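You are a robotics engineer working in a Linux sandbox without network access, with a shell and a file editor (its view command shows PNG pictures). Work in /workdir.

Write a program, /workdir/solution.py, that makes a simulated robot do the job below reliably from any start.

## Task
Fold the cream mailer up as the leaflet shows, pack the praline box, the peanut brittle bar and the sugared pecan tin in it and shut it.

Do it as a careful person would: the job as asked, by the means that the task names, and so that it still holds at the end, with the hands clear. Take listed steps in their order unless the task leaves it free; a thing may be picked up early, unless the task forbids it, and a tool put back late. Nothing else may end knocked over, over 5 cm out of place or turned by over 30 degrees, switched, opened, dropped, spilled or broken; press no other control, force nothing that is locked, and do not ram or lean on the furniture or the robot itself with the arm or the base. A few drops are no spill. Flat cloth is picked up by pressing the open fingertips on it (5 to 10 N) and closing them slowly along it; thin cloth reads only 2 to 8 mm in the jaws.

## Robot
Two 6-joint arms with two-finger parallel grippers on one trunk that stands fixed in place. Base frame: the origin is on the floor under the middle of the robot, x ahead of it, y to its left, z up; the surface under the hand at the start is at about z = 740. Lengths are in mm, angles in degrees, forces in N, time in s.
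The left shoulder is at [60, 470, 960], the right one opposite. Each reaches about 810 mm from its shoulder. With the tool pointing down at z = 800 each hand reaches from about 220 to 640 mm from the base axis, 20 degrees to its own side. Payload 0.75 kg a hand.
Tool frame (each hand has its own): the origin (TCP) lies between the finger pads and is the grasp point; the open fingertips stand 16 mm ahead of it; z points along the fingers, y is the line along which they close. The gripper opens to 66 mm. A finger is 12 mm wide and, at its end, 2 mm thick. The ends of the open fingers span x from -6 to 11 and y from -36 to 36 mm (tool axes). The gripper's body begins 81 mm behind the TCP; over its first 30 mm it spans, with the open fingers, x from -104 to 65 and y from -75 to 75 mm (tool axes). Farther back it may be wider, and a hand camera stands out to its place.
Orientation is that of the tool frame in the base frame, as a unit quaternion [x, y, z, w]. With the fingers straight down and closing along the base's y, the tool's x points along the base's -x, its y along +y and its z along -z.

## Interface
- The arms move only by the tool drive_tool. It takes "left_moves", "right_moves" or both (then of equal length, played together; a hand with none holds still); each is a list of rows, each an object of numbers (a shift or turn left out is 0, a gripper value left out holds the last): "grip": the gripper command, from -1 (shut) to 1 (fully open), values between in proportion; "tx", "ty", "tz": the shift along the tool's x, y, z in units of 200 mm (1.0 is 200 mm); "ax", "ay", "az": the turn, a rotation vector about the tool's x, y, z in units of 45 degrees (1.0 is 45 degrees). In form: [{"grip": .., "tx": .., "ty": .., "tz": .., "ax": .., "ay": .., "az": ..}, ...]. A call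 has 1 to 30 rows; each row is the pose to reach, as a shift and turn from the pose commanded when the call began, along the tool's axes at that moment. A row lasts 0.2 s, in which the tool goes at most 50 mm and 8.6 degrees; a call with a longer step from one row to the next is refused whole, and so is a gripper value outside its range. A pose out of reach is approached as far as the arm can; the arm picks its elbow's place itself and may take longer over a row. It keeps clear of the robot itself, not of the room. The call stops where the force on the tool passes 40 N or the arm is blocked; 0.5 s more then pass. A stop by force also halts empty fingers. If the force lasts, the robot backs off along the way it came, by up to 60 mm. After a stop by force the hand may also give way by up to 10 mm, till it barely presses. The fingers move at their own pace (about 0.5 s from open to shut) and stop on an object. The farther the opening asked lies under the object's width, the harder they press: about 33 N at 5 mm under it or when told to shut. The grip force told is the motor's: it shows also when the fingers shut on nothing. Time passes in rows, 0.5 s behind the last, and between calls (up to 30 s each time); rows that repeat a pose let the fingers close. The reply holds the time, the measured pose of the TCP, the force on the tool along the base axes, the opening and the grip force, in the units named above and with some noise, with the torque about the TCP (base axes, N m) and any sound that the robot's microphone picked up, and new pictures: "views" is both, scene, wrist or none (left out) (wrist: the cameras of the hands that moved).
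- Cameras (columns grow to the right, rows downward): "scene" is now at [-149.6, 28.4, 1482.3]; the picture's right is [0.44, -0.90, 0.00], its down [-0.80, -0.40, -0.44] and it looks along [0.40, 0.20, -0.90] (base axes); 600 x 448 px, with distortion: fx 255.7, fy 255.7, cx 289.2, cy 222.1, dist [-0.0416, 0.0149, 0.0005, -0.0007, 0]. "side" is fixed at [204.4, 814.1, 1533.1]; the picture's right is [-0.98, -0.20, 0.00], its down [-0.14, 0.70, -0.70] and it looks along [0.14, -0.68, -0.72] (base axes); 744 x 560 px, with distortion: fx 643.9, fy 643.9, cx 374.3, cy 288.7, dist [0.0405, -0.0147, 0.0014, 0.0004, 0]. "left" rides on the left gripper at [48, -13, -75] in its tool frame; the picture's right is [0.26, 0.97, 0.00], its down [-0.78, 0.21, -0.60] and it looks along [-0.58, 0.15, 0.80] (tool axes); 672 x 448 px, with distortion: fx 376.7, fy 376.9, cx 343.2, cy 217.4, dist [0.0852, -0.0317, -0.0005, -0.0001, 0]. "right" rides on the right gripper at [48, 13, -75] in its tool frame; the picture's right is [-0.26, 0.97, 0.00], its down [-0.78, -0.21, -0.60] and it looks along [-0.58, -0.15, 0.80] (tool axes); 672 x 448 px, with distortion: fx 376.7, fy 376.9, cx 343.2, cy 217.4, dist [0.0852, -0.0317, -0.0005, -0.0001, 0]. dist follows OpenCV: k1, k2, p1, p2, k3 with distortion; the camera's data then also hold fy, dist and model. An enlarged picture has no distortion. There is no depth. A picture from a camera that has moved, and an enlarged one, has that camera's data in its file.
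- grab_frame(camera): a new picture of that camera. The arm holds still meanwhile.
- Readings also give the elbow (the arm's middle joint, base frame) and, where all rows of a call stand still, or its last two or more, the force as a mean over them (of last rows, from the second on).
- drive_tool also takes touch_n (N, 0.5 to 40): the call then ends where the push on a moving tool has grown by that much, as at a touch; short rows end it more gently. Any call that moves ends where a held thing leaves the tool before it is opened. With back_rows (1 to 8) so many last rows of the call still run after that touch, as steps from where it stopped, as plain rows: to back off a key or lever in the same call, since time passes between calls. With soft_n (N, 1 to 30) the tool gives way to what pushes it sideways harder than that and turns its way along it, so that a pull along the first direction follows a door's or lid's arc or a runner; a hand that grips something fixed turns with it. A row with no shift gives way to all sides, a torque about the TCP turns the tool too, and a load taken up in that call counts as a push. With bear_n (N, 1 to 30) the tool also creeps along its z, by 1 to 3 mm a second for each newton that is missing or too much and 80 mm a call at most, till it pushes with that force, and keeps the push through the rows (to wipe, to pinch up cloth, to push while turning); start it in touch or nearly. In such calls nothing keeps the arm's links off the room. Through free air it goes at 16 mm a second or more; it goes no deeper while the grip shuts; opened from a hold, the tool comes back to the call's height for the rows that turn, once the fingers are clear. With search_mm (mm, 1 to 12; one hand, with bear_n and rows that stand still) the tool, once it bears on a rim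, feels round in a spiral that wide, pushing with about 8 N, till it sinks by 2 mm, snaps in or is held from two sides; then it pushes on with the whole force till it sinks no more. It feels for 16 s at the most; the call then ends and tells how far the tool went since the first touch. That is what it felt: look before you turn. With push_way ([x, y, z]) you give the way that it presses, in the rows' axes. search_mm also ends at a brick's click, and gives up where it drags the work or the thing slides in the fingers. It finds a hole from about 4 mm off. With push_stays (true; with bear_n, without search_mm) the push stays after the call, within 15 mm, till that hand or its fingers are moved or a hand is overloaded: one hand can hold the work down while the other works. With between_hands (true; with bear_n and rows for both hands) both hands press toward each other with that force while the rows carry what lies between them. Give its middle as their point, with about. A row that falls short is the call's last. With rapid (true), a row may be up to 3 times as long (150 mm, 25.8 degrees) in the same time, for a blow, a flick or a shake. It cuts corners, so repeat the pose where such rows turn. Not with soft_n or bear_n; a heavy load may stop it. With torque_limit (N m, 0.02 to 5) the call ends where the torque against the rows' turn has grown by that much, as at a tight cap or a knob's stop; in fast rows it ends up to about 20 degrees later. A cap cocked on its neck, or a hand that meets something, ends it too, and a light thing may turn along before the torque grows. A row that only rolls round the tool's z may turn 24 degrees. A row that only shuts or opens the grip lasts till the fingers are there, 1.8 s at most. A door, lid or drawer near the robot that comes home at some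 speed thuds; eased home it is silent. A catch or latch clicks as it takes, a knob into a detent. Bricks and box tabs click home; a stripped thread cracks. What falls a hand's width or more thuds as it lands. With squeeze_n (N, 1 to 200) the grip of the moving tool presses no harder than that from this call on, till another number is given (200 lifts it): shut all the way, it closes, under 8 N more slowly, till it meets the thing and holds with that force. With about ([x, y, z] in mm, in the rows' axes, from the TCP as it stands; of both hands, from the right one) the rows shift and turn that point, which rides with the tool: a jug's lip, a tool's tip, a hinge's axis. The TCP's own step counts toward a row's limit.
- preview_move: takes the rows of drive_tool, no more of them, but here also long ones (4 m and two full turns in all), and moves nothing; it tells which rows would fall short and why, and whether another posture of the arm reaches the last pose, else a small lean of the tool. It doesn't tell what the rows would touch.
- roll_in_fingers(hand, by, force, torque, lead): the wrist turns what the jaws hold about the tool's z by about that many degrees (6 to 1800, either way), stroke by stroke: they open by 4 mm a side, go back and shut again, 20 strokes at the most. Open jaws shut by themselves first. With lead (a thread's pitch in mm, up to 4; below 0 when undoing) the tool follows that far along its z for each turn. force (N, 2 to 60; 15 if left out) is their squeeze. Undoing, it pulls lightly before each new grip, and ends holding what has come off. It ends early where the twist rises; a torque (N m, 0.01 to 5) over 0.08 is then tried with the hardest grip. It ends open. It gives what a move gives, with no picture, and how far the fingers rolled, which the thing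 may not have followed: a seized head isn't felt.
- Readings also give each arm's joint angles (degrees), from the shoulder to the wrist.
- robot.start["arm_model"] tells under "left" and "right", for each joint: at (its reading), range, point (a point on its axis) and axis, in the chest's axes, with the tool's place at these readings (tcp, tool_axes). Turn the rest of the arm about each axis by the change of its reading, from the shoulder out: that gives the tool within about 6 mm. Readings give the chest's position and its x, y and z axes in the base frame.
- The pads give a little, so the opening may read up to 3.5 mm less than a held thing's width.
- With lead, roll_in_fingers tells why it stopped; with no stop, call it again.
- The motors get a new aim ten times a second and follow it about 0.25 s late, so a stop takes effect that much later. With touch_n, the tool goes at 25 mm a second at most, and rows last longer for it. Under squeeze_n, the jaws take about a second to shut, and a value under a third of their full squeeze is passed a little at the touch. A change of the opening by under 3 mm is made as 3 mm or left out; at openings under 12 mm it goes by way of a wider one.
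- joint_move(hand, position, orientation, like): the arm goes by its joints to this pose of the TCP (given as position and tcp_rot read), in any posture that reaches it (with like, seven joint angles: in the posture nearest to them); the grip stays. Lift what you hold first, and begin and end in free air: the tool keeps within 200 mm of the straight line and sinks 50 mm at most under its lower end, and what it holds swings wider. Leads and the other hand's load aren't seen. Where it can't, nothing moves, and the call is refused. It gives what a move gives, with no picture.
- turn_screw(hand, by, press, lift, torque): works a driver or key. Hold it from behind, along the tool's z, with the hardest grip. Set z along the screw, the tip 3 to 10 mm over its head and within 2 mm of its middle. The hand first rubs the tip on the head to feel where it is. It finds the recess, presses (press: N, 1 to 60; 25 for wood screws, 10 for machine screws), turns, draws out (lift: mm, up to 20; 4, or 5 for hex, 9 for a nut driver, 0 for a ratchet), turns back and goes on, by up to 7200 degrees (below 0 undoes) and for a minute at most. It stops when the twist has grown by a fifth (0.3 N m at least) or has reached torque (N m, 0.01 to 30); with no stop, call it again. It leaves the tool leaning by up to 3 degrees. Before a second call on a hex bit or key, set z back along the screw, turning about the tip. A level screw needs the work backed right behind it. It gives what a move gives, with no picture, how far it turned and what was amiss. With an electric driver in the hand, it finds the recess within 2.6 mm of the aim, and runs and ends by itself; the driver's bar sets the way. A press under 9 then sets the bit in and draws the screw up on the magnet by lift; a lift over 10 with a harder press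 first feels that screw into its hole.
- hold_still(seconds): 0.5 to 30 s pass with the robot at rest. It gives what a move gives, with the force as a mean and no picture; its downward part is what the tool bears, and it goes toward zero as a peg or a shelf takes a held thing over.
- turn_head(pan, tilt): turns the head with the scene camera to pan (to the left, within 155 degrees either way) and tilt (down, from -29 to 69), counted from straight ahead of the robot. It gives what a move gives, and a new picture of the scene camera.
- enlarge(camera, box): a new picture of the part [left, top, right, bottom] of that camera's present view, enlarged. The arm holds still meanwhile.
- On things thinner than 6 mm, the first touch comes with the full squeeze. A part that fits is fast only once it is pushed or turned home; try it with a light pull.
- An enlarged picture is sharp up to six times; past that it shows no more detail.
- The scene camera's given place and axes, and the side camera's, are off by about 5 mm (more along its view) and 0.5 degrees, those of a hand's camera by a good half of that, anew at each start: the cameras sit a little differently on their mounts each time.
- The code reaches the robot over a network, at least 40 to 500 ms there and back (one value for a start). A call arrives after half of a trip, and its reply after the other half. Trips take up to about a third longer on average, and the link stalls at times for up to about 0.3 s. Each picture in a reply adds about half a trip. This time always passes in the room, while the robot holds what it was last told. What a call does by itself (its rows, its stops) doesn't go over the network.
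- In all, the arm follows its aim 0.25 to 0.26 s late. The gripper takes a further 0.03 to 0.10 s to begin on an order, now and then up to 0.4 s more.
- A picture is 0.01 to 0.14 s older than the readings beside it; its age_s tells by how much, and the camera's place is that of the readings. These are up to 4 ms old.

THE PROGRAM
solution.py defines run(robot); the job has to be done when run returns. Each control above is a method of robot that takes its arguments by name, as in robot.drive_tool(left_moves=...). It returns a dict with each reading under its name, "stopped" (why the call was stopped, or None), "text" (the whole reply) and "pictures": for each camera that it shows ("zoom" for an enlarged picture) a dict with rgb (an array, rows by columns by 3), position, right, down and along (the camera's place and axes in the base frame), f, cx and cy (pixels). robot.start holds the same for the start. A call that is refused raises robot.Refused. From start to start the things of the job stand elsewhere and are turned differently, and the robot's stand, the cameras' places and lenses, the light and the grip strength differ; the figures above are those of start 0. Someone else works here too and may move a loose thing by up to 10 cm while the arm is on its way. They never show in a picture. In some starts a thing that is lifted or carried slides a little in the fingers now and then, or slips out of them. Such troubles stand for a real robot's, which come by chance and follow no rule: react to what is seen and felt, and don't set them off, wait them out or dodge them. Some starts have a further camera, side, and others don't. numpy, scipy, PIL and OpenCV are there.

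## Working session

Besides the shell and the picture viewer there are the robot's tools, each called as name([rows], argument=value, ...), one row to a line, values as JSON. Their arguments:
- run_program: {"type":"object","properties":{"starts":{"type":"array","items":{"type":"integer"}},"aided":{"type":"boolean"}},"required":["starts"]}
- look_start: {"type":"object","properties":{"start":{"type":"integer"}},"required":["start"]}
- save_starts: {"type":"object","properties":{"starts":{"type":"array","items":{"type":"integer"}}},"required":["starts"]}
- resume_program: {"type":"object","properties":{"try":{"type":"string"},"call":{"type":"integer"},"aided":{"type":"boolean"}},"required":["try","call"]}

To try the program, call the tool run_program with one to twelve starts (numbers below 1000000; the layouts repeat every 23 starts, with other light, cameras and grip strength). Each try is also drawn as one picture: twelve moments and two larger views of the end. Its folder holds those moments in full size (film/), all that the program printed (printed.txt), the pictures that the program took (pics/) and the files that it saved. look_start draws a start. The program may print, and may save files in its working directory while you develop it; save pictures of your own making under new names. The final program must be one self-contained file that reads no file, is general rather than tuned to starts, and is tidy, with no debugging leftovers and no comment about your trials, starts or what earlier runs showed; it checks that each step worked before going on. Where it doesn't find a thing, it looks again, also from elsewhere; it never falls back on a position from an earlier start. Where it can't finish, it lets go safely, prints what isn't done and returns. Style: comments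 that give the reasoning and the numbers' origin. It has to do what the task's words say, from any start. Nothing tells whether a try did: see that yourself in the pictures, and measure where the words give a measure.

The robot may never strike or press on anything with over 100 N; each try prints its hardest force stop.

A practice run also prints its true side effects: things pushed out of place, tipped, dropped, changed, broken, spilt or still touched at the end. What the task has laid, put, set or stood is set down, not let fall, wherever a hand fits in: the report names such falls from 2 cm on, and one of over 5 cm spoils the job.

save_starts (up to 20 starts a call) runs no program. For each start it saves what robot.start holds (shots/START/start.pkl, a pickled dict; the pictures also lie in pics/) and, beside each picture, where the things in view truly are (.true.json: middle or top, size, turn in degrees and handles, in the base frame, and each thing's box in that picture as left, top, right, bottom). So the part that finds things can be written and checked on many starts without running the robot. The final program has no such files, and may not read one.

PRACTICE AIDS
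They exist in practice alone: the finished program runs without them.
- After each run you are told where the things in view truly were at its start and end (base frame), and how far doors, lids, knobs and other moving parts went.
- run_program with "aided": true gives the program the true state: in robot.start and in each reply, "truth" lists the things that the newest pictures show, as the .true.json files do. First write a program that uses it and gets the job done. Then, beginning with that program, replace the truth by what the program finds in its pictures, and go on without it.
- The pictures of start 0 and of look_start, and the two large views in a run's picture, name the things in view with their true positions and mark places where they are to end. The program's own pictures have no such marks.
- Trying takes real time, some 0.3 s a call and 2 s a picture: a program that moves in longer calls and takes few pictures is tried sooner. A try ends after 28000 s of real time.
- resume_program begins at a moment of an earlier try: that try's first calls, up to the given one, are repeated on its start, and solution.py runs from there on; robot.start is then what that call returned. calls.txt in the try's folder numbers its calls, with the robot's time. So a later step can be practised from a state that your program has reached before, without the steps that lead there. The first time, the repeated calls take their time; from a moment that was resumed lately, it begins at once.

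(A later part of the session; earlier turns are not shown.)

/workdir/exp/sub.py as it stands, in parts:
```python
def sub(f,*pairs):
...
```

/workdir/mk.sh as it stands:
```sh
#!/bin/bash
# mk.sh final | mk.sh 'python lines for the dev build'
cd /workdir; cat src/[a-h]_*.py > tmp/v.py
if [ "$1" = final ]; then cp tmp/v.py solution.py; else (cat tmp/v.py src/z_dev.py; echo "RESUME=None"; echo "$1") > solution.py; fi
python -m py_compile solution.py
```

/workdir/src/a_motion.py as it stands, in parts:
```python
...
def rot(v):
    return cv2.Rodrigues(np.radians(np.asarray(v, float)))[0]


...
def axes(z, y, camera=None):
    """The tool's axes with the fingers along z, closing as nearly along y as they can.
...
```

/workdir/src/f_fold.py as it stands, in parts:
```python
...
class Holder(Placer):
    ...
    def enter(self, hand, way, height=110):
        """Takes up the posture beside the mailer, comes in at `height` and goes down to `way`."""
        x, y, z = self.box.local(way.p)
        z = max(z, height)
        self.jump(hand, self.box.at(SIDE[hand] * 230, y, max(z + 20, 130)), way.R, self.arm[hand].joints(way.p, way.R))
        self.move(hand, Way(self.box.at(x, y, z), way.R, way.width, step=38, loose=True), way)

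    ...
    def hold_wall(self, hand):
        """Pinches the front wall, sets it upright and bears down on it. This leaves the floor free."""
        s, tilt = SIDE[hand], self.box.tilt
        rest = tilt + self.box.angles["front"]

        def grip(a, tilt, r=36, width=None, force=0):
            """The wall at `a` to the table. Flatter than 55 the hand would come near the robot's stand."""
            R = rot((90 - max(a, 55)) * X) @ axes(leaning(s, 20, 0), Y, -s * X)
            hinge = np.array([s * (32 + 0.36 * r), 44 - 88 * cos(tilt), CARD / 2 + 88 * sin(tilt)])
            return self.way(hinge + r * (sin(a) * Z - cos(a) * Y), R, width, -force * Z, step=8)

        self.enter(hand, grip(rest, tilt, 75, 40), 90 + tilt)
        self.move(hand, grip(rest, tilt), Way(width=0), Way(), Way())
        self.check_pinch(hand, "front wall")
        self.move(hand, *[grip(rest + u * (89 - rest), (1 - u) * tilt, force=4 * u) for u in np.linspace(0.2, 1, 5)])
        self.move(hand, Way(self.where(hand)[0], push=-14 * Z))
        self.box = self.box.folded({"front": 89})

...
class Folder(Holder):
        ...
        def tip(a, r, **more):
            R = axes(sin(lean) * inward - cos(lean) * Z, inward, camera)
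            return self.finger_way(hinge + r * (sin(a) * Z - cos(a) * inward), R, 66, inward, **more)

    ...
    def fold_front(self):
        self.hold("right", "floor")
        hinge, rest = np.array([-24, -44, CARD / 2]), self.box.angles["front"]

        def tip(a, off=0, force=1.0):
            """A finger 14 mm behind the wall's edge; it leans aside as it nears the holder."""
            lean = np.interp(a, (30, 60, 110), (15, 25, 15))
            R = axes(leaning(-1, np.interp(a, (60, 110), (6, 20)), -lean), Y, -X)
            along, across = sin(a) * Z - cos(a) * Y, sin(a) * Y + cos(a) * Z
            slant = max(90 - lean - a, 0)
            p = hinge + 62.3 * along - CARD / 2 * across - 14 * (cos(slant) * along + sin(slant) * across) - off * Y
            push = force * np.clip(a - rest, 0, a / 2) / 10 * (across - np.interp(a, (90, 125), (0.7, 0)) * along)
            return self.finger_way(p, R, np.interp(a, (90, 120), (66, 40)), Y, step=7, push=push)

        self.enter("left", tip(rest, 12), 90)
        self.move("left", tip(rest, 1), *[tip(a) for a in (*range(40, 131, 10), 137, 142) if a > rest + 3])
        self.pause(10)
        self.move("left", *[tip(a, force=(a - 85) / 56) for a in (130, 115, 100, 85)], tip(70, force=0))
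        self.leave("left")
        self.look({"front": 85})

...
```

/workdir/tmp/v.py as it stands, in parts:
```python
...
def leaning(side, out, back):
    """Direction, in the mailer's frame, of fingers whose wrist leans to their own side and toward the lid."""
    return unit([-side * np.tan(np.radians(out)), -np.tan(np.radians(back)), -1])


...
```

```bash
cd /workdir; cat src/d_eyes.py dry.py exp/q1.py exp/sub.py exp/looks.py
```

```text
def leaning(side, out, back):
    """Direction, in the mailer's frame, of fingers whose wrist leans to their own side and toward the lid."""
    return unit([-side * np.tan(np.radians(out)), -np.tan(np.radians(back)), -1])


WORK_YAW = -90      # the mailer is worked with its lid away from the robot
PARKING = np.array([270, 480, 960])     # the left hand's place out of the scene camera's way
# Lean outward, lean back and the hand camera's bearing (0 ahead, 90 inward), like those of the work.
LOOKS = ((5, 0, -90), (0, -15, -45), (10, -20, 0), (25, 5, 0), (25, 0, 90), (50, 10, 80),
         (60, 0, 100), (15, 15, 150), (35, 5, 165))


class Eyes(Rig):
    """Looks at things, and learns where the cameras and the hands truly are."""

    def __init__(self, robot):
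        super().__init__(robot)
        self.scene_error = np.zeros(6)
        self.mount = {}
        self.box = None
        self.locked = {}        # creases that can no longer move
        self.packed = []
        self.table = self.leaflet = None        # their outlines

    def parked(self, hand):
        return np.linalg.norm(self.arm[hand].aim[0] - PARKING * [1, -SIDE[hand], 1]) < 40

    def park(self, hand):
        if not self.parked(hand):
            self.jump(hand, PARKING * [1, -SIDE[hand], 1], axes(-Z, Y))

    def face_table(self):
        self.scene = View(self.call("turn_head", pan=0, tilt=55)["pictures"]["scene"])

    def enlarged(self, points, margin=0):
        """A new, enlarged scene picture that holds these points."""
        uv = self.scene.pixels(np.array(points, float), nudged(self.scene.camera, self.scene_error))
        box = np.r_[np.maximum(uv.min(0) - margin, 0), np.minimum(uv.max(0) + margin, self.scene.size - 1)]
        picture = self.call("enlarge", camera="scene", box=[int(v) for v in box])["pictures"]["zoom"]
        return View(picture, nudged(camera_of(picture), self.scene_error))

    def overview(self):
        return self.enlarged([(x, y, TABLE) for x in (190, 850) for y in (-600, 600)])

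    def look_flat(self):
        """Finds the flat blank, first roughly on the whole table and then from close."""
        for _ in range(3):
            self.box, seen = find_blank(self.overview())
            if seen > 0.55:
                view = self.enlarged(np.c_[RIM[1], np.zeros(len(RIM[1]))] @ self.box.R.T + self.box.origin, 8)
                self.box, seen = find_blank(view)
            if seen > 0.55:
                return view
            for hand in HANDS:
                self.park(hand)
        raise Trouble("the flat mailer is not to be seen")

    def look(self, expected=None):
        """Measures the mailer anew. `expected` gives the creases that were worked, and their likely angles."""
        expected = expected or {}
        view = self.enlarged([self.box.at(x, y, z) for x in (-235, 235) for y, z in ((-125, 0), (-125, 60), (260, 0), (130, 215))])
        arms = view.covered(*self.bodies("left"), *self.bodies("right"))
        hidden = cv2.dilate(arms, np.ones((15, 15))) & view.dark
        for name in self.packed:
            inside = view.covered(block((-80, 80), (-40, 40), (CARD, 55)) @ self.box.R.T + self.box.origin)
            hidden |= inside & cv2.morphologyEx(np.uint8(colour_score(view, *ITEMS[name][2:]) > 0.9), cv2.MORPH_OPEN, np.ones((3, 3)))
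        view.ignore(hidden)
        # An unbroken crease stays flat. A broken one moves a little whenever the mailer is handled.
        box = self.box.folded({name: 0 for name, a in self.box.angles.items() if abs(a) < 3}).folded(self.locked)
        spreads = {name: 0 if name in self.locked else 8 if name in expected else 3 if a else 1.5 for name, a in box.angles.items()}
        can_tip = 10 < expected.get("back", box.angles["back"]) and box.angles["back"] < 60 and not self.locked
        box, seen = track(Judge(view, self.leaflet), box, expected, spreads, (False, True) if can_tip else (False,))
        if seen < 0.6:
            raise Trouble("the mailer is not to be made out")
        self.box = box
        return view

    def hand_view(self, hand, picture=None):
        """A new picture of the hand's camera, placed by the true fingertips."""
        picture = picture or self.call("grab_frame", camera=hand)["pictures"][hand]
        (p, R), mount = self.where(hand), self.mount[hand]
        return View(picture, (R @ mount[0], p + R @ mount[1]))

    def learn_mount(self, hand):
        for _ in range(3):
            picture = self.call("grab_frame", camera=hand)["pictures"][hand]
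            (p, R), camera = self.arm[hand].read(self.reading), camera_of(picture)
            self.mount[hand], seen = find_mount(View(picture, (R.T @ camera[0], R.T @ (camera[1] - p))))
            if seen > 0.8:
                return
            # Black fingers show only against something bright.
            self.jump(hand, self.box.origin + [0, -SIDE[hand] * 100, 150], axes(-Z, Y))
        raise Trouble(f"the {hand} camera does not show its fingers")

    def sightings(self, hand):
        """From several postures: the joints as read, and the fingertips' pose as the blank shows it."""
        s, mount, found = SIDE[hand], self.mount[hand], []
        target = np.array([380, 0, TABLE]) + np.clip(self.box.at(0, 45, 0) - [380, 0, TABLE], -60, 60)
        for out, back, turn in LOOKS:
            z, camera = rot_z(WORK_YAW) @ leaning(s, out, back), rot_z(s * turn) @ X
            R = axes(z, np.cross(z, camera), camera)
            # From 320 mm most of the blank fits the picture.
            p = target - R @ (320 * mount[0][:, 2] + mount[1])
            p[0], p[2] = min(p[0], 480), max(p[2], TABLE + 130)
            if joint_room(self.arm[hand].joints(p, R)) < 3:
                continue
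            self.jump(hand, p, R)
            view, (p, R) = self.hand_view(hand), self.where(hand)

            def model(x):
                turned, moved = nudged((R, p), x)
                return self.box, (turned @ mount[0], moved + turned @ mount[1])

            x, spread, seen, sought = align(view, mailer_outline(view, model), [3, 3, 5, 12, 12, 12, 0.5],
                                            (60, 40, 24, 12, 6, 4, 4))
            if seen > max(35, 0.75 * sought):
                found.append((hand, inverse(hand, *self.arm[hand].read(self.reading)), nudged((R, p), x), spread[:6, :6]))
        self.park(hand)
        return found

    def calibrate(self):
        """Finds each joint's zero and the scene camera's error, with the flat blank as the target."""
        for _ in range(3):
            before = self.box
            found = [sighting for hand in HANDS for sighting in self.sightings(hand)]
            view = self.look_flat()
            moved = np.linalg.norm(self.box.at(0, 200, 0) - before.at(0, 200, 0)) + np.linalg.norm(self.box.origin - before.origin)
            if moved < 4 and all(sum(s[0] == hand for s in found) >= 3 for hand in HANDS):
                break
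        else:
            raise Trouble("the hand cameras do not show the blank well enough")

        def misfits(x):
            # The blank's own place is known only as well as the scene camera's.
            turn, out = rot_z(x[14]), [x / ([1, 1, 1, 2, 1.5, 4] * 2 + [8, 8, 1])]
            for hand, q, (seen_R, seen_p), spread in found:
                p, R = forward(hand, q + x[:12].reshape(2, 6)[HANDS.index(hand)])
                seen_R, seen_p = turn @ seen_R, before.origin + [x[12], x[13], 0] + turn @ (seen_p - before.origin)
                misfit = np.r_[rotvec(seen_R.T @ R), seen_R.T @ (p - seen_p)]
                out.append(np.linalg.solve(np.linalg.cholesky(spread + np.diag([0.15] * 3 + [0.5] * 3) ** 2), misfit))
            return np.concatenate(out)

        x = least_squares(misfits, np.zeros(15), loss="soft_l1").x
        for hand, zero in zip(HANDS, x[:12].reshape(2, 6)):
            self.arm[hand].zero = zero
            self.arm[hand].shift = 1.2 * Z      # touches show the fingertips this much higher
        self.box = Mailer(before.origin + [x[12], x[13], 0], rot_z(x[14]) @ before.R)
        model = lambda x: (self.box, nudged(view.camera, x))
        self.scene_error = align(view, mailer_outline(view, model), [0.5, 0.5, 0.5, 4, 4, 7, 0.3], (40, 24, 12, 6, 4, 4))[0][:6]
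"""kinematic dry run of the folding steps: reach, stand and hand-hand gaps for several work places"""
import sys,pickle,os,itertools; sys.path.insert(0,'/workdir/tmp'); os.chdir('/workdir/tmp')
exec(open('/workdir/tmp/v.py').read())
def short(n): return ''.join(w[0] for w in n.replace('wing','W').replace('top','T').replace('tuck','K').replace('lid','D').split())
exec(open('/workdir/src/chk.py').read())
np.set_printoptions(precision=0,suppress=True,linewidth=200)
class R0:
    start=pickle.load(open('/workdir/shots/4/start.pkl','rb')); Refused=KeyError
class Dry(Job):
    def where(s,h): return s.arm[h].aim
    def call(s,*a,**k): pass
    def look(s,e=None): s.box=s.box.folded(e or {},s.box.tipped or e=={'back':40})
    def begin(s):
        for h in HANDS: s.park(h)
    def place(s): pass
    def check_pinch(s,*a): pass
    def check_load(s): pass
    def inside(s,n): s.k=getattr(s,'k',0)+1; s.k%2 or s.packed.append(n)
    def feel_down(s,*hs):
        for h in hs: s.move(h,Way(s.arm[h].aim[0]-8*Z))
    def take(s,name):
        c,yaw={'p':([400,-330,740],30),'e':([350,330,740],100),'u':([450,300,740],0)}['p' if 'pral' in name else 'e' if 'pean' in name else 'u']; c=np.array(c,float)
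        h='left' if c[1]>0 else 'right'; p,R=s.grasp(h,name,c,yaw); s.jump(h,p+30*Z,R); s.carried=(h,name,R.T@(c-p))
    def note(s,k,v): s.w[k]=min(s.w.get(k,999),v)
    def jump(s,h,p,R,like=None):
        a=s.arm[h]; a.q=a.joints(np.array(p,float),R,like,True); a.sent=a.command(a.q,0*a.q,0*Z); s.note('jump',joint_room(a.q)+3); joint_room(a.q)<0 and print('jump',h,p,a.q); s.note('stand',s.stand_gap(*a.sent)-4)
    def move_both(s,ways,**k):
        for h,w in ways.items():
            a=s.arm[h]; rows=a.plan(w)
            for r in rows:
                s.note('room',joint_room(np.r_[r[0][:5],0])); s.note('stand',s.stand_gap(*r[4])-4); s.note('leaflet',s.leaflet_gap(HAND_BODY@r[4][1].T+r[4][0]))
            if OTHERS and not s.parked(OTHER[h]):
                o=s.arm[OTHER[h]]; tree=cKDTree(np.vstack(list(hand_parts(o.width).values()))@o.aim[1].T+o.aim[0])
                names=[k for k,v in hand_parts(o.width).items() for _ in v]
                for r in rows[::3]:
                    for k,v in hand_parts(r[3]).items():
                        d,i=tree.query(v@r[4][1].T+r[4][0])
                        if d.min()-4<s.w.get('other',999): s.why=(k,names[i[d.argmin()]],s.box.local(r[4][0]))
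                        s.note('other',d.min()-4)
            a.q,a.lead,a.push,a.width,a.sent=rows[-1]
    def attempt(s,what,step,arguments,done):
        s.w={}
        try: step(*arguments)
        except Trouble as t: print('   ',what,t); s.holder=(None,None); [s.park(h) for h in HANDS]; s.box=s.box.folded(GOOD[what]); return
        GOOD.setdefault(what,s.box.angles); bad={k:round(v) for k,v in s.w.items() if v<{'room':1.5,'jump':3,'stand':7,'other':12,'leaflet':0}[k]}
        if bad: print('   ',what,bad,s.why if 'other' in bad else '')
GOOD={}; OTHERS=len(sys.argv)<2
import collections; GOOD=collections.defaultdict(dict)
for cx,cy,yaw,foot,z in eval(sys.argv[1]) if len(sys.argv)>1 else [(373,0,-90,627,0)]:
    print(cx,cy,yaw,z); g=Dry(R0); g.box=Mailer([cx,cy,740],rot_z(yaw)); g.table=np.array([[180,-700],[900,-700],[900,700],[180,700.]]); g.leaflet=np.array([[foot,-170],[900,-170],[900,170],[foot,170.]])
    for h in HANDS: g.arm[h].zero=z*np.array([0,1,0,3,0,5.])
    for sts in g.stages():
        for st in sts: g.attempt(*st)
import sys; sys.path.insert(0,'/workdir/tmp')
from v import *
np.set_printoptions(precision=0,suppress=True,linewidth=200)
b=Mailer([368,0,740],rot_z(-90)); s=-1
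for cam in (1,-1):
  for side in (0,10,20,30):
    o=[]
    for a,tilt,r,f in ((41,41,75,60),(41,41,36,60),(70,17,36,70),(89,0,36,89)):
        R=b.R@rot((90-f)*X)@axes(leaning(s,side,0),Y,cam*X); p=b.at(*(np.array([s*(32+.36*r),44-88*cos(tilt),1.5+88*sin(tilt)])+r*(sin(a)*Z-cos(a)*Y)))
        o.append(f"{inverse('left',p,R)[3:]} {Hands.stand_gap(None,p,R):.0f}")
    print(cam,side,*o)
def sub(f,*pairs):
    f='/workdir/src/'+f; s=open(f).read()
    for a,b in pairs:
        if isinstance(a,tuple):
            i=s.index(a[0]); j=s.index(a[1],i) if a[1] else len(s); s=s[:i]+b+s[j:]
        else:
            assert a in s,a; s=s.replace(a,b)
    open(f,'w').write(s)
import sys,time,pickle; sys.path.insert(0,'/workdir/tmp')
from v import *
np.set_printoptions(precision=1,suppress=True,linewidth=200)
def load(run):
    L=pickle.load(open(f'/workdir/runs/{run}/looks.pkl','rb'))
    for l in L: l['run']=run
    return L
def view_of(l): return View({**l['pic'],'rgb':cv2.imdecode(l['pic']['rgb'],1)},l['camera'])
def raw(l): return np.ascontiguousarray(cv2.imdecode(l['pic']['rgb'],1)[...,::-1])
def overlay(l,box,view=None,dark=False):
    view=view or view_of(l); im=raw(l)
    if dark: im[view.dark>0]=(90,0,0)
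    px,n,s=mailer_outline(view,lambda x:(box,view.camera))([0])
    for p,k in zip(px([0]),s): cv2.circle(im,tuple(np.int32(p*16)),16,(0,0,255) if k else (0,200,0),-1,cv2.LINE_AA,4)
    return im
def tile(ims,cols,labels=None,scale=1,out='/workdir/tmp/a.png'):
    h=max(i.shape[0] for i in ims); w=max(i.shape[1] for i in ims); o=[]
    for k,i in enumerate(ims):
        t=np.zeros((h,w,3),'u1'); t[:i.shape[0],:i.shape[1]]=i
        t=cv2.resize(t,None,fx=scale,fy=scale,interpolation=cv2.INTER_AREA)
        if labels: cv2.putText(t,str(labels[k]),(3,14),0,.45,(0,255,0),1,cv2.LINE_AA)
        o.append(t)
    while len(o)%cols: o.append(o[0]*0)
    cv2.imwrite(out,np.vstack([np.hstack(o[i:i+cols]) for i in range(0,len(o),cols)]))
if __name__=='__main__':
    L=load(sys.argv[1]); ids=eval(sys.argv[2]); print(raw(L[0]).shape)
    tile([overlay(L[i],Mailer(*L[i]['true'])) if len(sys.argv)>5 else raw(L[i]) for i in ids],int(sys.argv[3]),[f"{i} {L[i]['step']}" for i in ids],float(sys.argv[4]))
```

```bash
cd /workdir; python - <<'E'
import sys; sys.path.insert(0,'exp')
from sub import sub
sub('f_fold.py',
('''        rest = tilt + self.box.angles["front"]

        def grip(a, tilt, r=36, width=None, force=0):
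            """The wall at `a` to the table. Flatter than 55 the hand would come near the robot's stand."""
            R = rot((90 - max(a, 55)) * X) @ axes(leaning(s, 20, 0), Y, -s * X)
''','''        rest = tilt + self.box.angles["front"]
        # To face a wall that leans far out, the wrist has roll enough only with its camera outward.
        upright = axes(leaning(s, 20, 0), Y, -s * X) if rest > 66 else axes(leaning(s, 12, 0), Y, s * X)

        def grip(a, tilt, r=36, width=None, force=0):
            """The wall at `a` to the table. Flatter than 60 the hand would come near the robot's stand."""
            R = rot((90 - max(a, 60)) * X) @ upright
'''),
('lean = np.interp(a, (30, 60, 110), (15, 25, 15))','lean = np.interp(a, (50, 70, 110), (15, 25, 15))'),
('self.enter("left", tip(rest, 12), 90)','self.enter("left", tip(rest, 8), 90)'))
E
sed -i 's/    def attempt(s,what,step,arguments,done):/    def attempt(s,what,step,arguments,done):/' dry.py; ./mk.sh 'Dev.TRIES=2'; python dry.py; python dry.py '[(362,0,-90,615,1),(362,15,-95,615,-1),(395,-15,-85,700,1),(400,15,-96,700,-1)]'; cat src/chk.py
```

```text
373 0 -90 0
    crease the front wall {'other': 12} ('dummy', 'dummy', array([17., 22., 88.]))
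    fold the front wall up {'other': 7} ('f+1', 'rail', array([-15.,  -9.,  84.]))
362 0 -90 1
362 15 -95 -1
    crease the back wall {'stand': -1} 
395 -15 -85 1
400 15 -96 -1
    fold the back wall up the left arm does not reach [547.  62. 823.], joints [ 22.  70.  42.  73.  77. 102.]
from scipy.spatial import cKDTree
def _box(x,y,z,n=5,m=9): return np.array([[a,b,c] for a in np.linspace(*x,n) for b in np.linspace(*y,m) for c in np.linspace(*z,n)],float)
_HP={}
def hand_parts(w):
    w=round(w)
    if w in _HP: return _HP[w]
    P={'rail':_box((-19,19),(-75,75),(-106,-79),4,16),'body':_box((-37,28),(-30,30),(-140,-90),4,5),'dummy':_box((-112,-37),(-22,22),(-140,-100),6,4),'wrist':_box((-26,28),(-28,28),(-225,-140),5,4),'cam':_box((38,65),(-25,25),(-97,-72),3,5)}
    P={k:v-TIP for k,v in P.items()}
    for s in (-1,1):
        f=lambda ds:np.array([[a*(5.5+.32*min(d,68)),s*(w/2+(1-c)*.1*d+c*(2+.42*min(d,68))),-d] for d in ds for a in np.linspace(-1,1,5) for c in (0,.5,1)])
        P[f'f{s:+d}']=f(np.arange(24,95,4)); P[f't{s:+d}']=f(np.arange(0,24,3))
    _HP[w]=P; return P
_SDF={}
def _sdf(n):
    if n not in _SDF:
        im=np.zeros((1000,1000),'u1'); cv2.fillPoly(im,[np.round((PANELS[n][3]+500)*8).astype(int)],1,shift=3)
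        _SDF[n]=cv2.distanceTransform(1-im,cv2.DIST_L2,5)-cv2.distanceTransform(im,cv2.DIST_L2,5)
    return _SDF[n]
def gaps(h,p,R,w,b=None,other=None,skip=()):
    out={}; F=b.frames() if b is not None else {}
    if other is not None: tree=cKDTree(np.vstack(list(hand_parts(other[2]).values()))@other[1].T+other[0])
    for k,v in hand_parts(w).items():
        P=v@R.T+p
        if k[0]!='t': out[k+'/table']=P[:,2].min()-740
        out[k+'/stand']=np.maximum(P[:,0]-180,P[:,2]-833).min()-8
        for n,(A,t) in F.items():
            if n in skip or (k[0],n) in skip: continue
            L=(P-t)@A; dz=np.maximum(abs(L[:,2]-1.5)-1.5,0); i=np.clip(np.round(L[:,:2]+500).astype(int),0,999); e=_sdf(n)[i[:,1],i[:,0]]
            d=np.hypot(np.maximum(e,0),dz); j=(e<0)&(dz<4)
            if j.any() and (L[e<0,2].max()>1.5>L[e<0,2].min()): d=np.r_[d,-min(-e[j].min(),L[e<0,2].max(),3-L[e<0,2].min())]
            out[k+'/'+short(n)]=d.min()
        if other is not None: out[k+'/other']=tree.query(P)[0].min()-10
    out['room']=joint_room(inverse(h,p,R))
    return out
def near(h,p,R,w,b=None,other=None,lim=5,skip=()):
    return ', '.join(f'{k} {d:.0f}' for k,d in gaps(h,p,R,w,b,other,skip).items() if d<lim)
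def draw(b,hands,name='/workdir/tmp/a.png',views=((20,35),(-90,0),(0,0),(0,90))):
    ims=[]
    for az,el in views:
        V=np.array([[1,0,0],[0,-sin(el),-cos(el)],[0,cos(el),-sin(el)]])@rot_z(az)@rot_z(90); c=b.at(0,20,70)
        pr=lambda P:np.round((P-c)@V.T[:,:2]*1.0+[260,210]).astype(int)
        im=np.full((400,520,3),255,'u1')
        for n,(A,t) in b.frames().items(): cv2.polylines(im,[pr(np.c_[PANELS[n][3],np.full(len(PANELS[n][3]),1.5)]@A.T+t)],True,(0,120,200),1)
        for (p,R,w),col in zip(hands,((200,0,0),(0,150,0))):
            for v in hand_parts(w).values(): cv2.polylines(im,[cv2.convexHull(pr(v@R.T+p))],True,col,1)
        ims.append(im)
    cv2.imwrite(name,np.vstack([np.hstack(ims[:2]),np.hstack(ims[2:])]))
```

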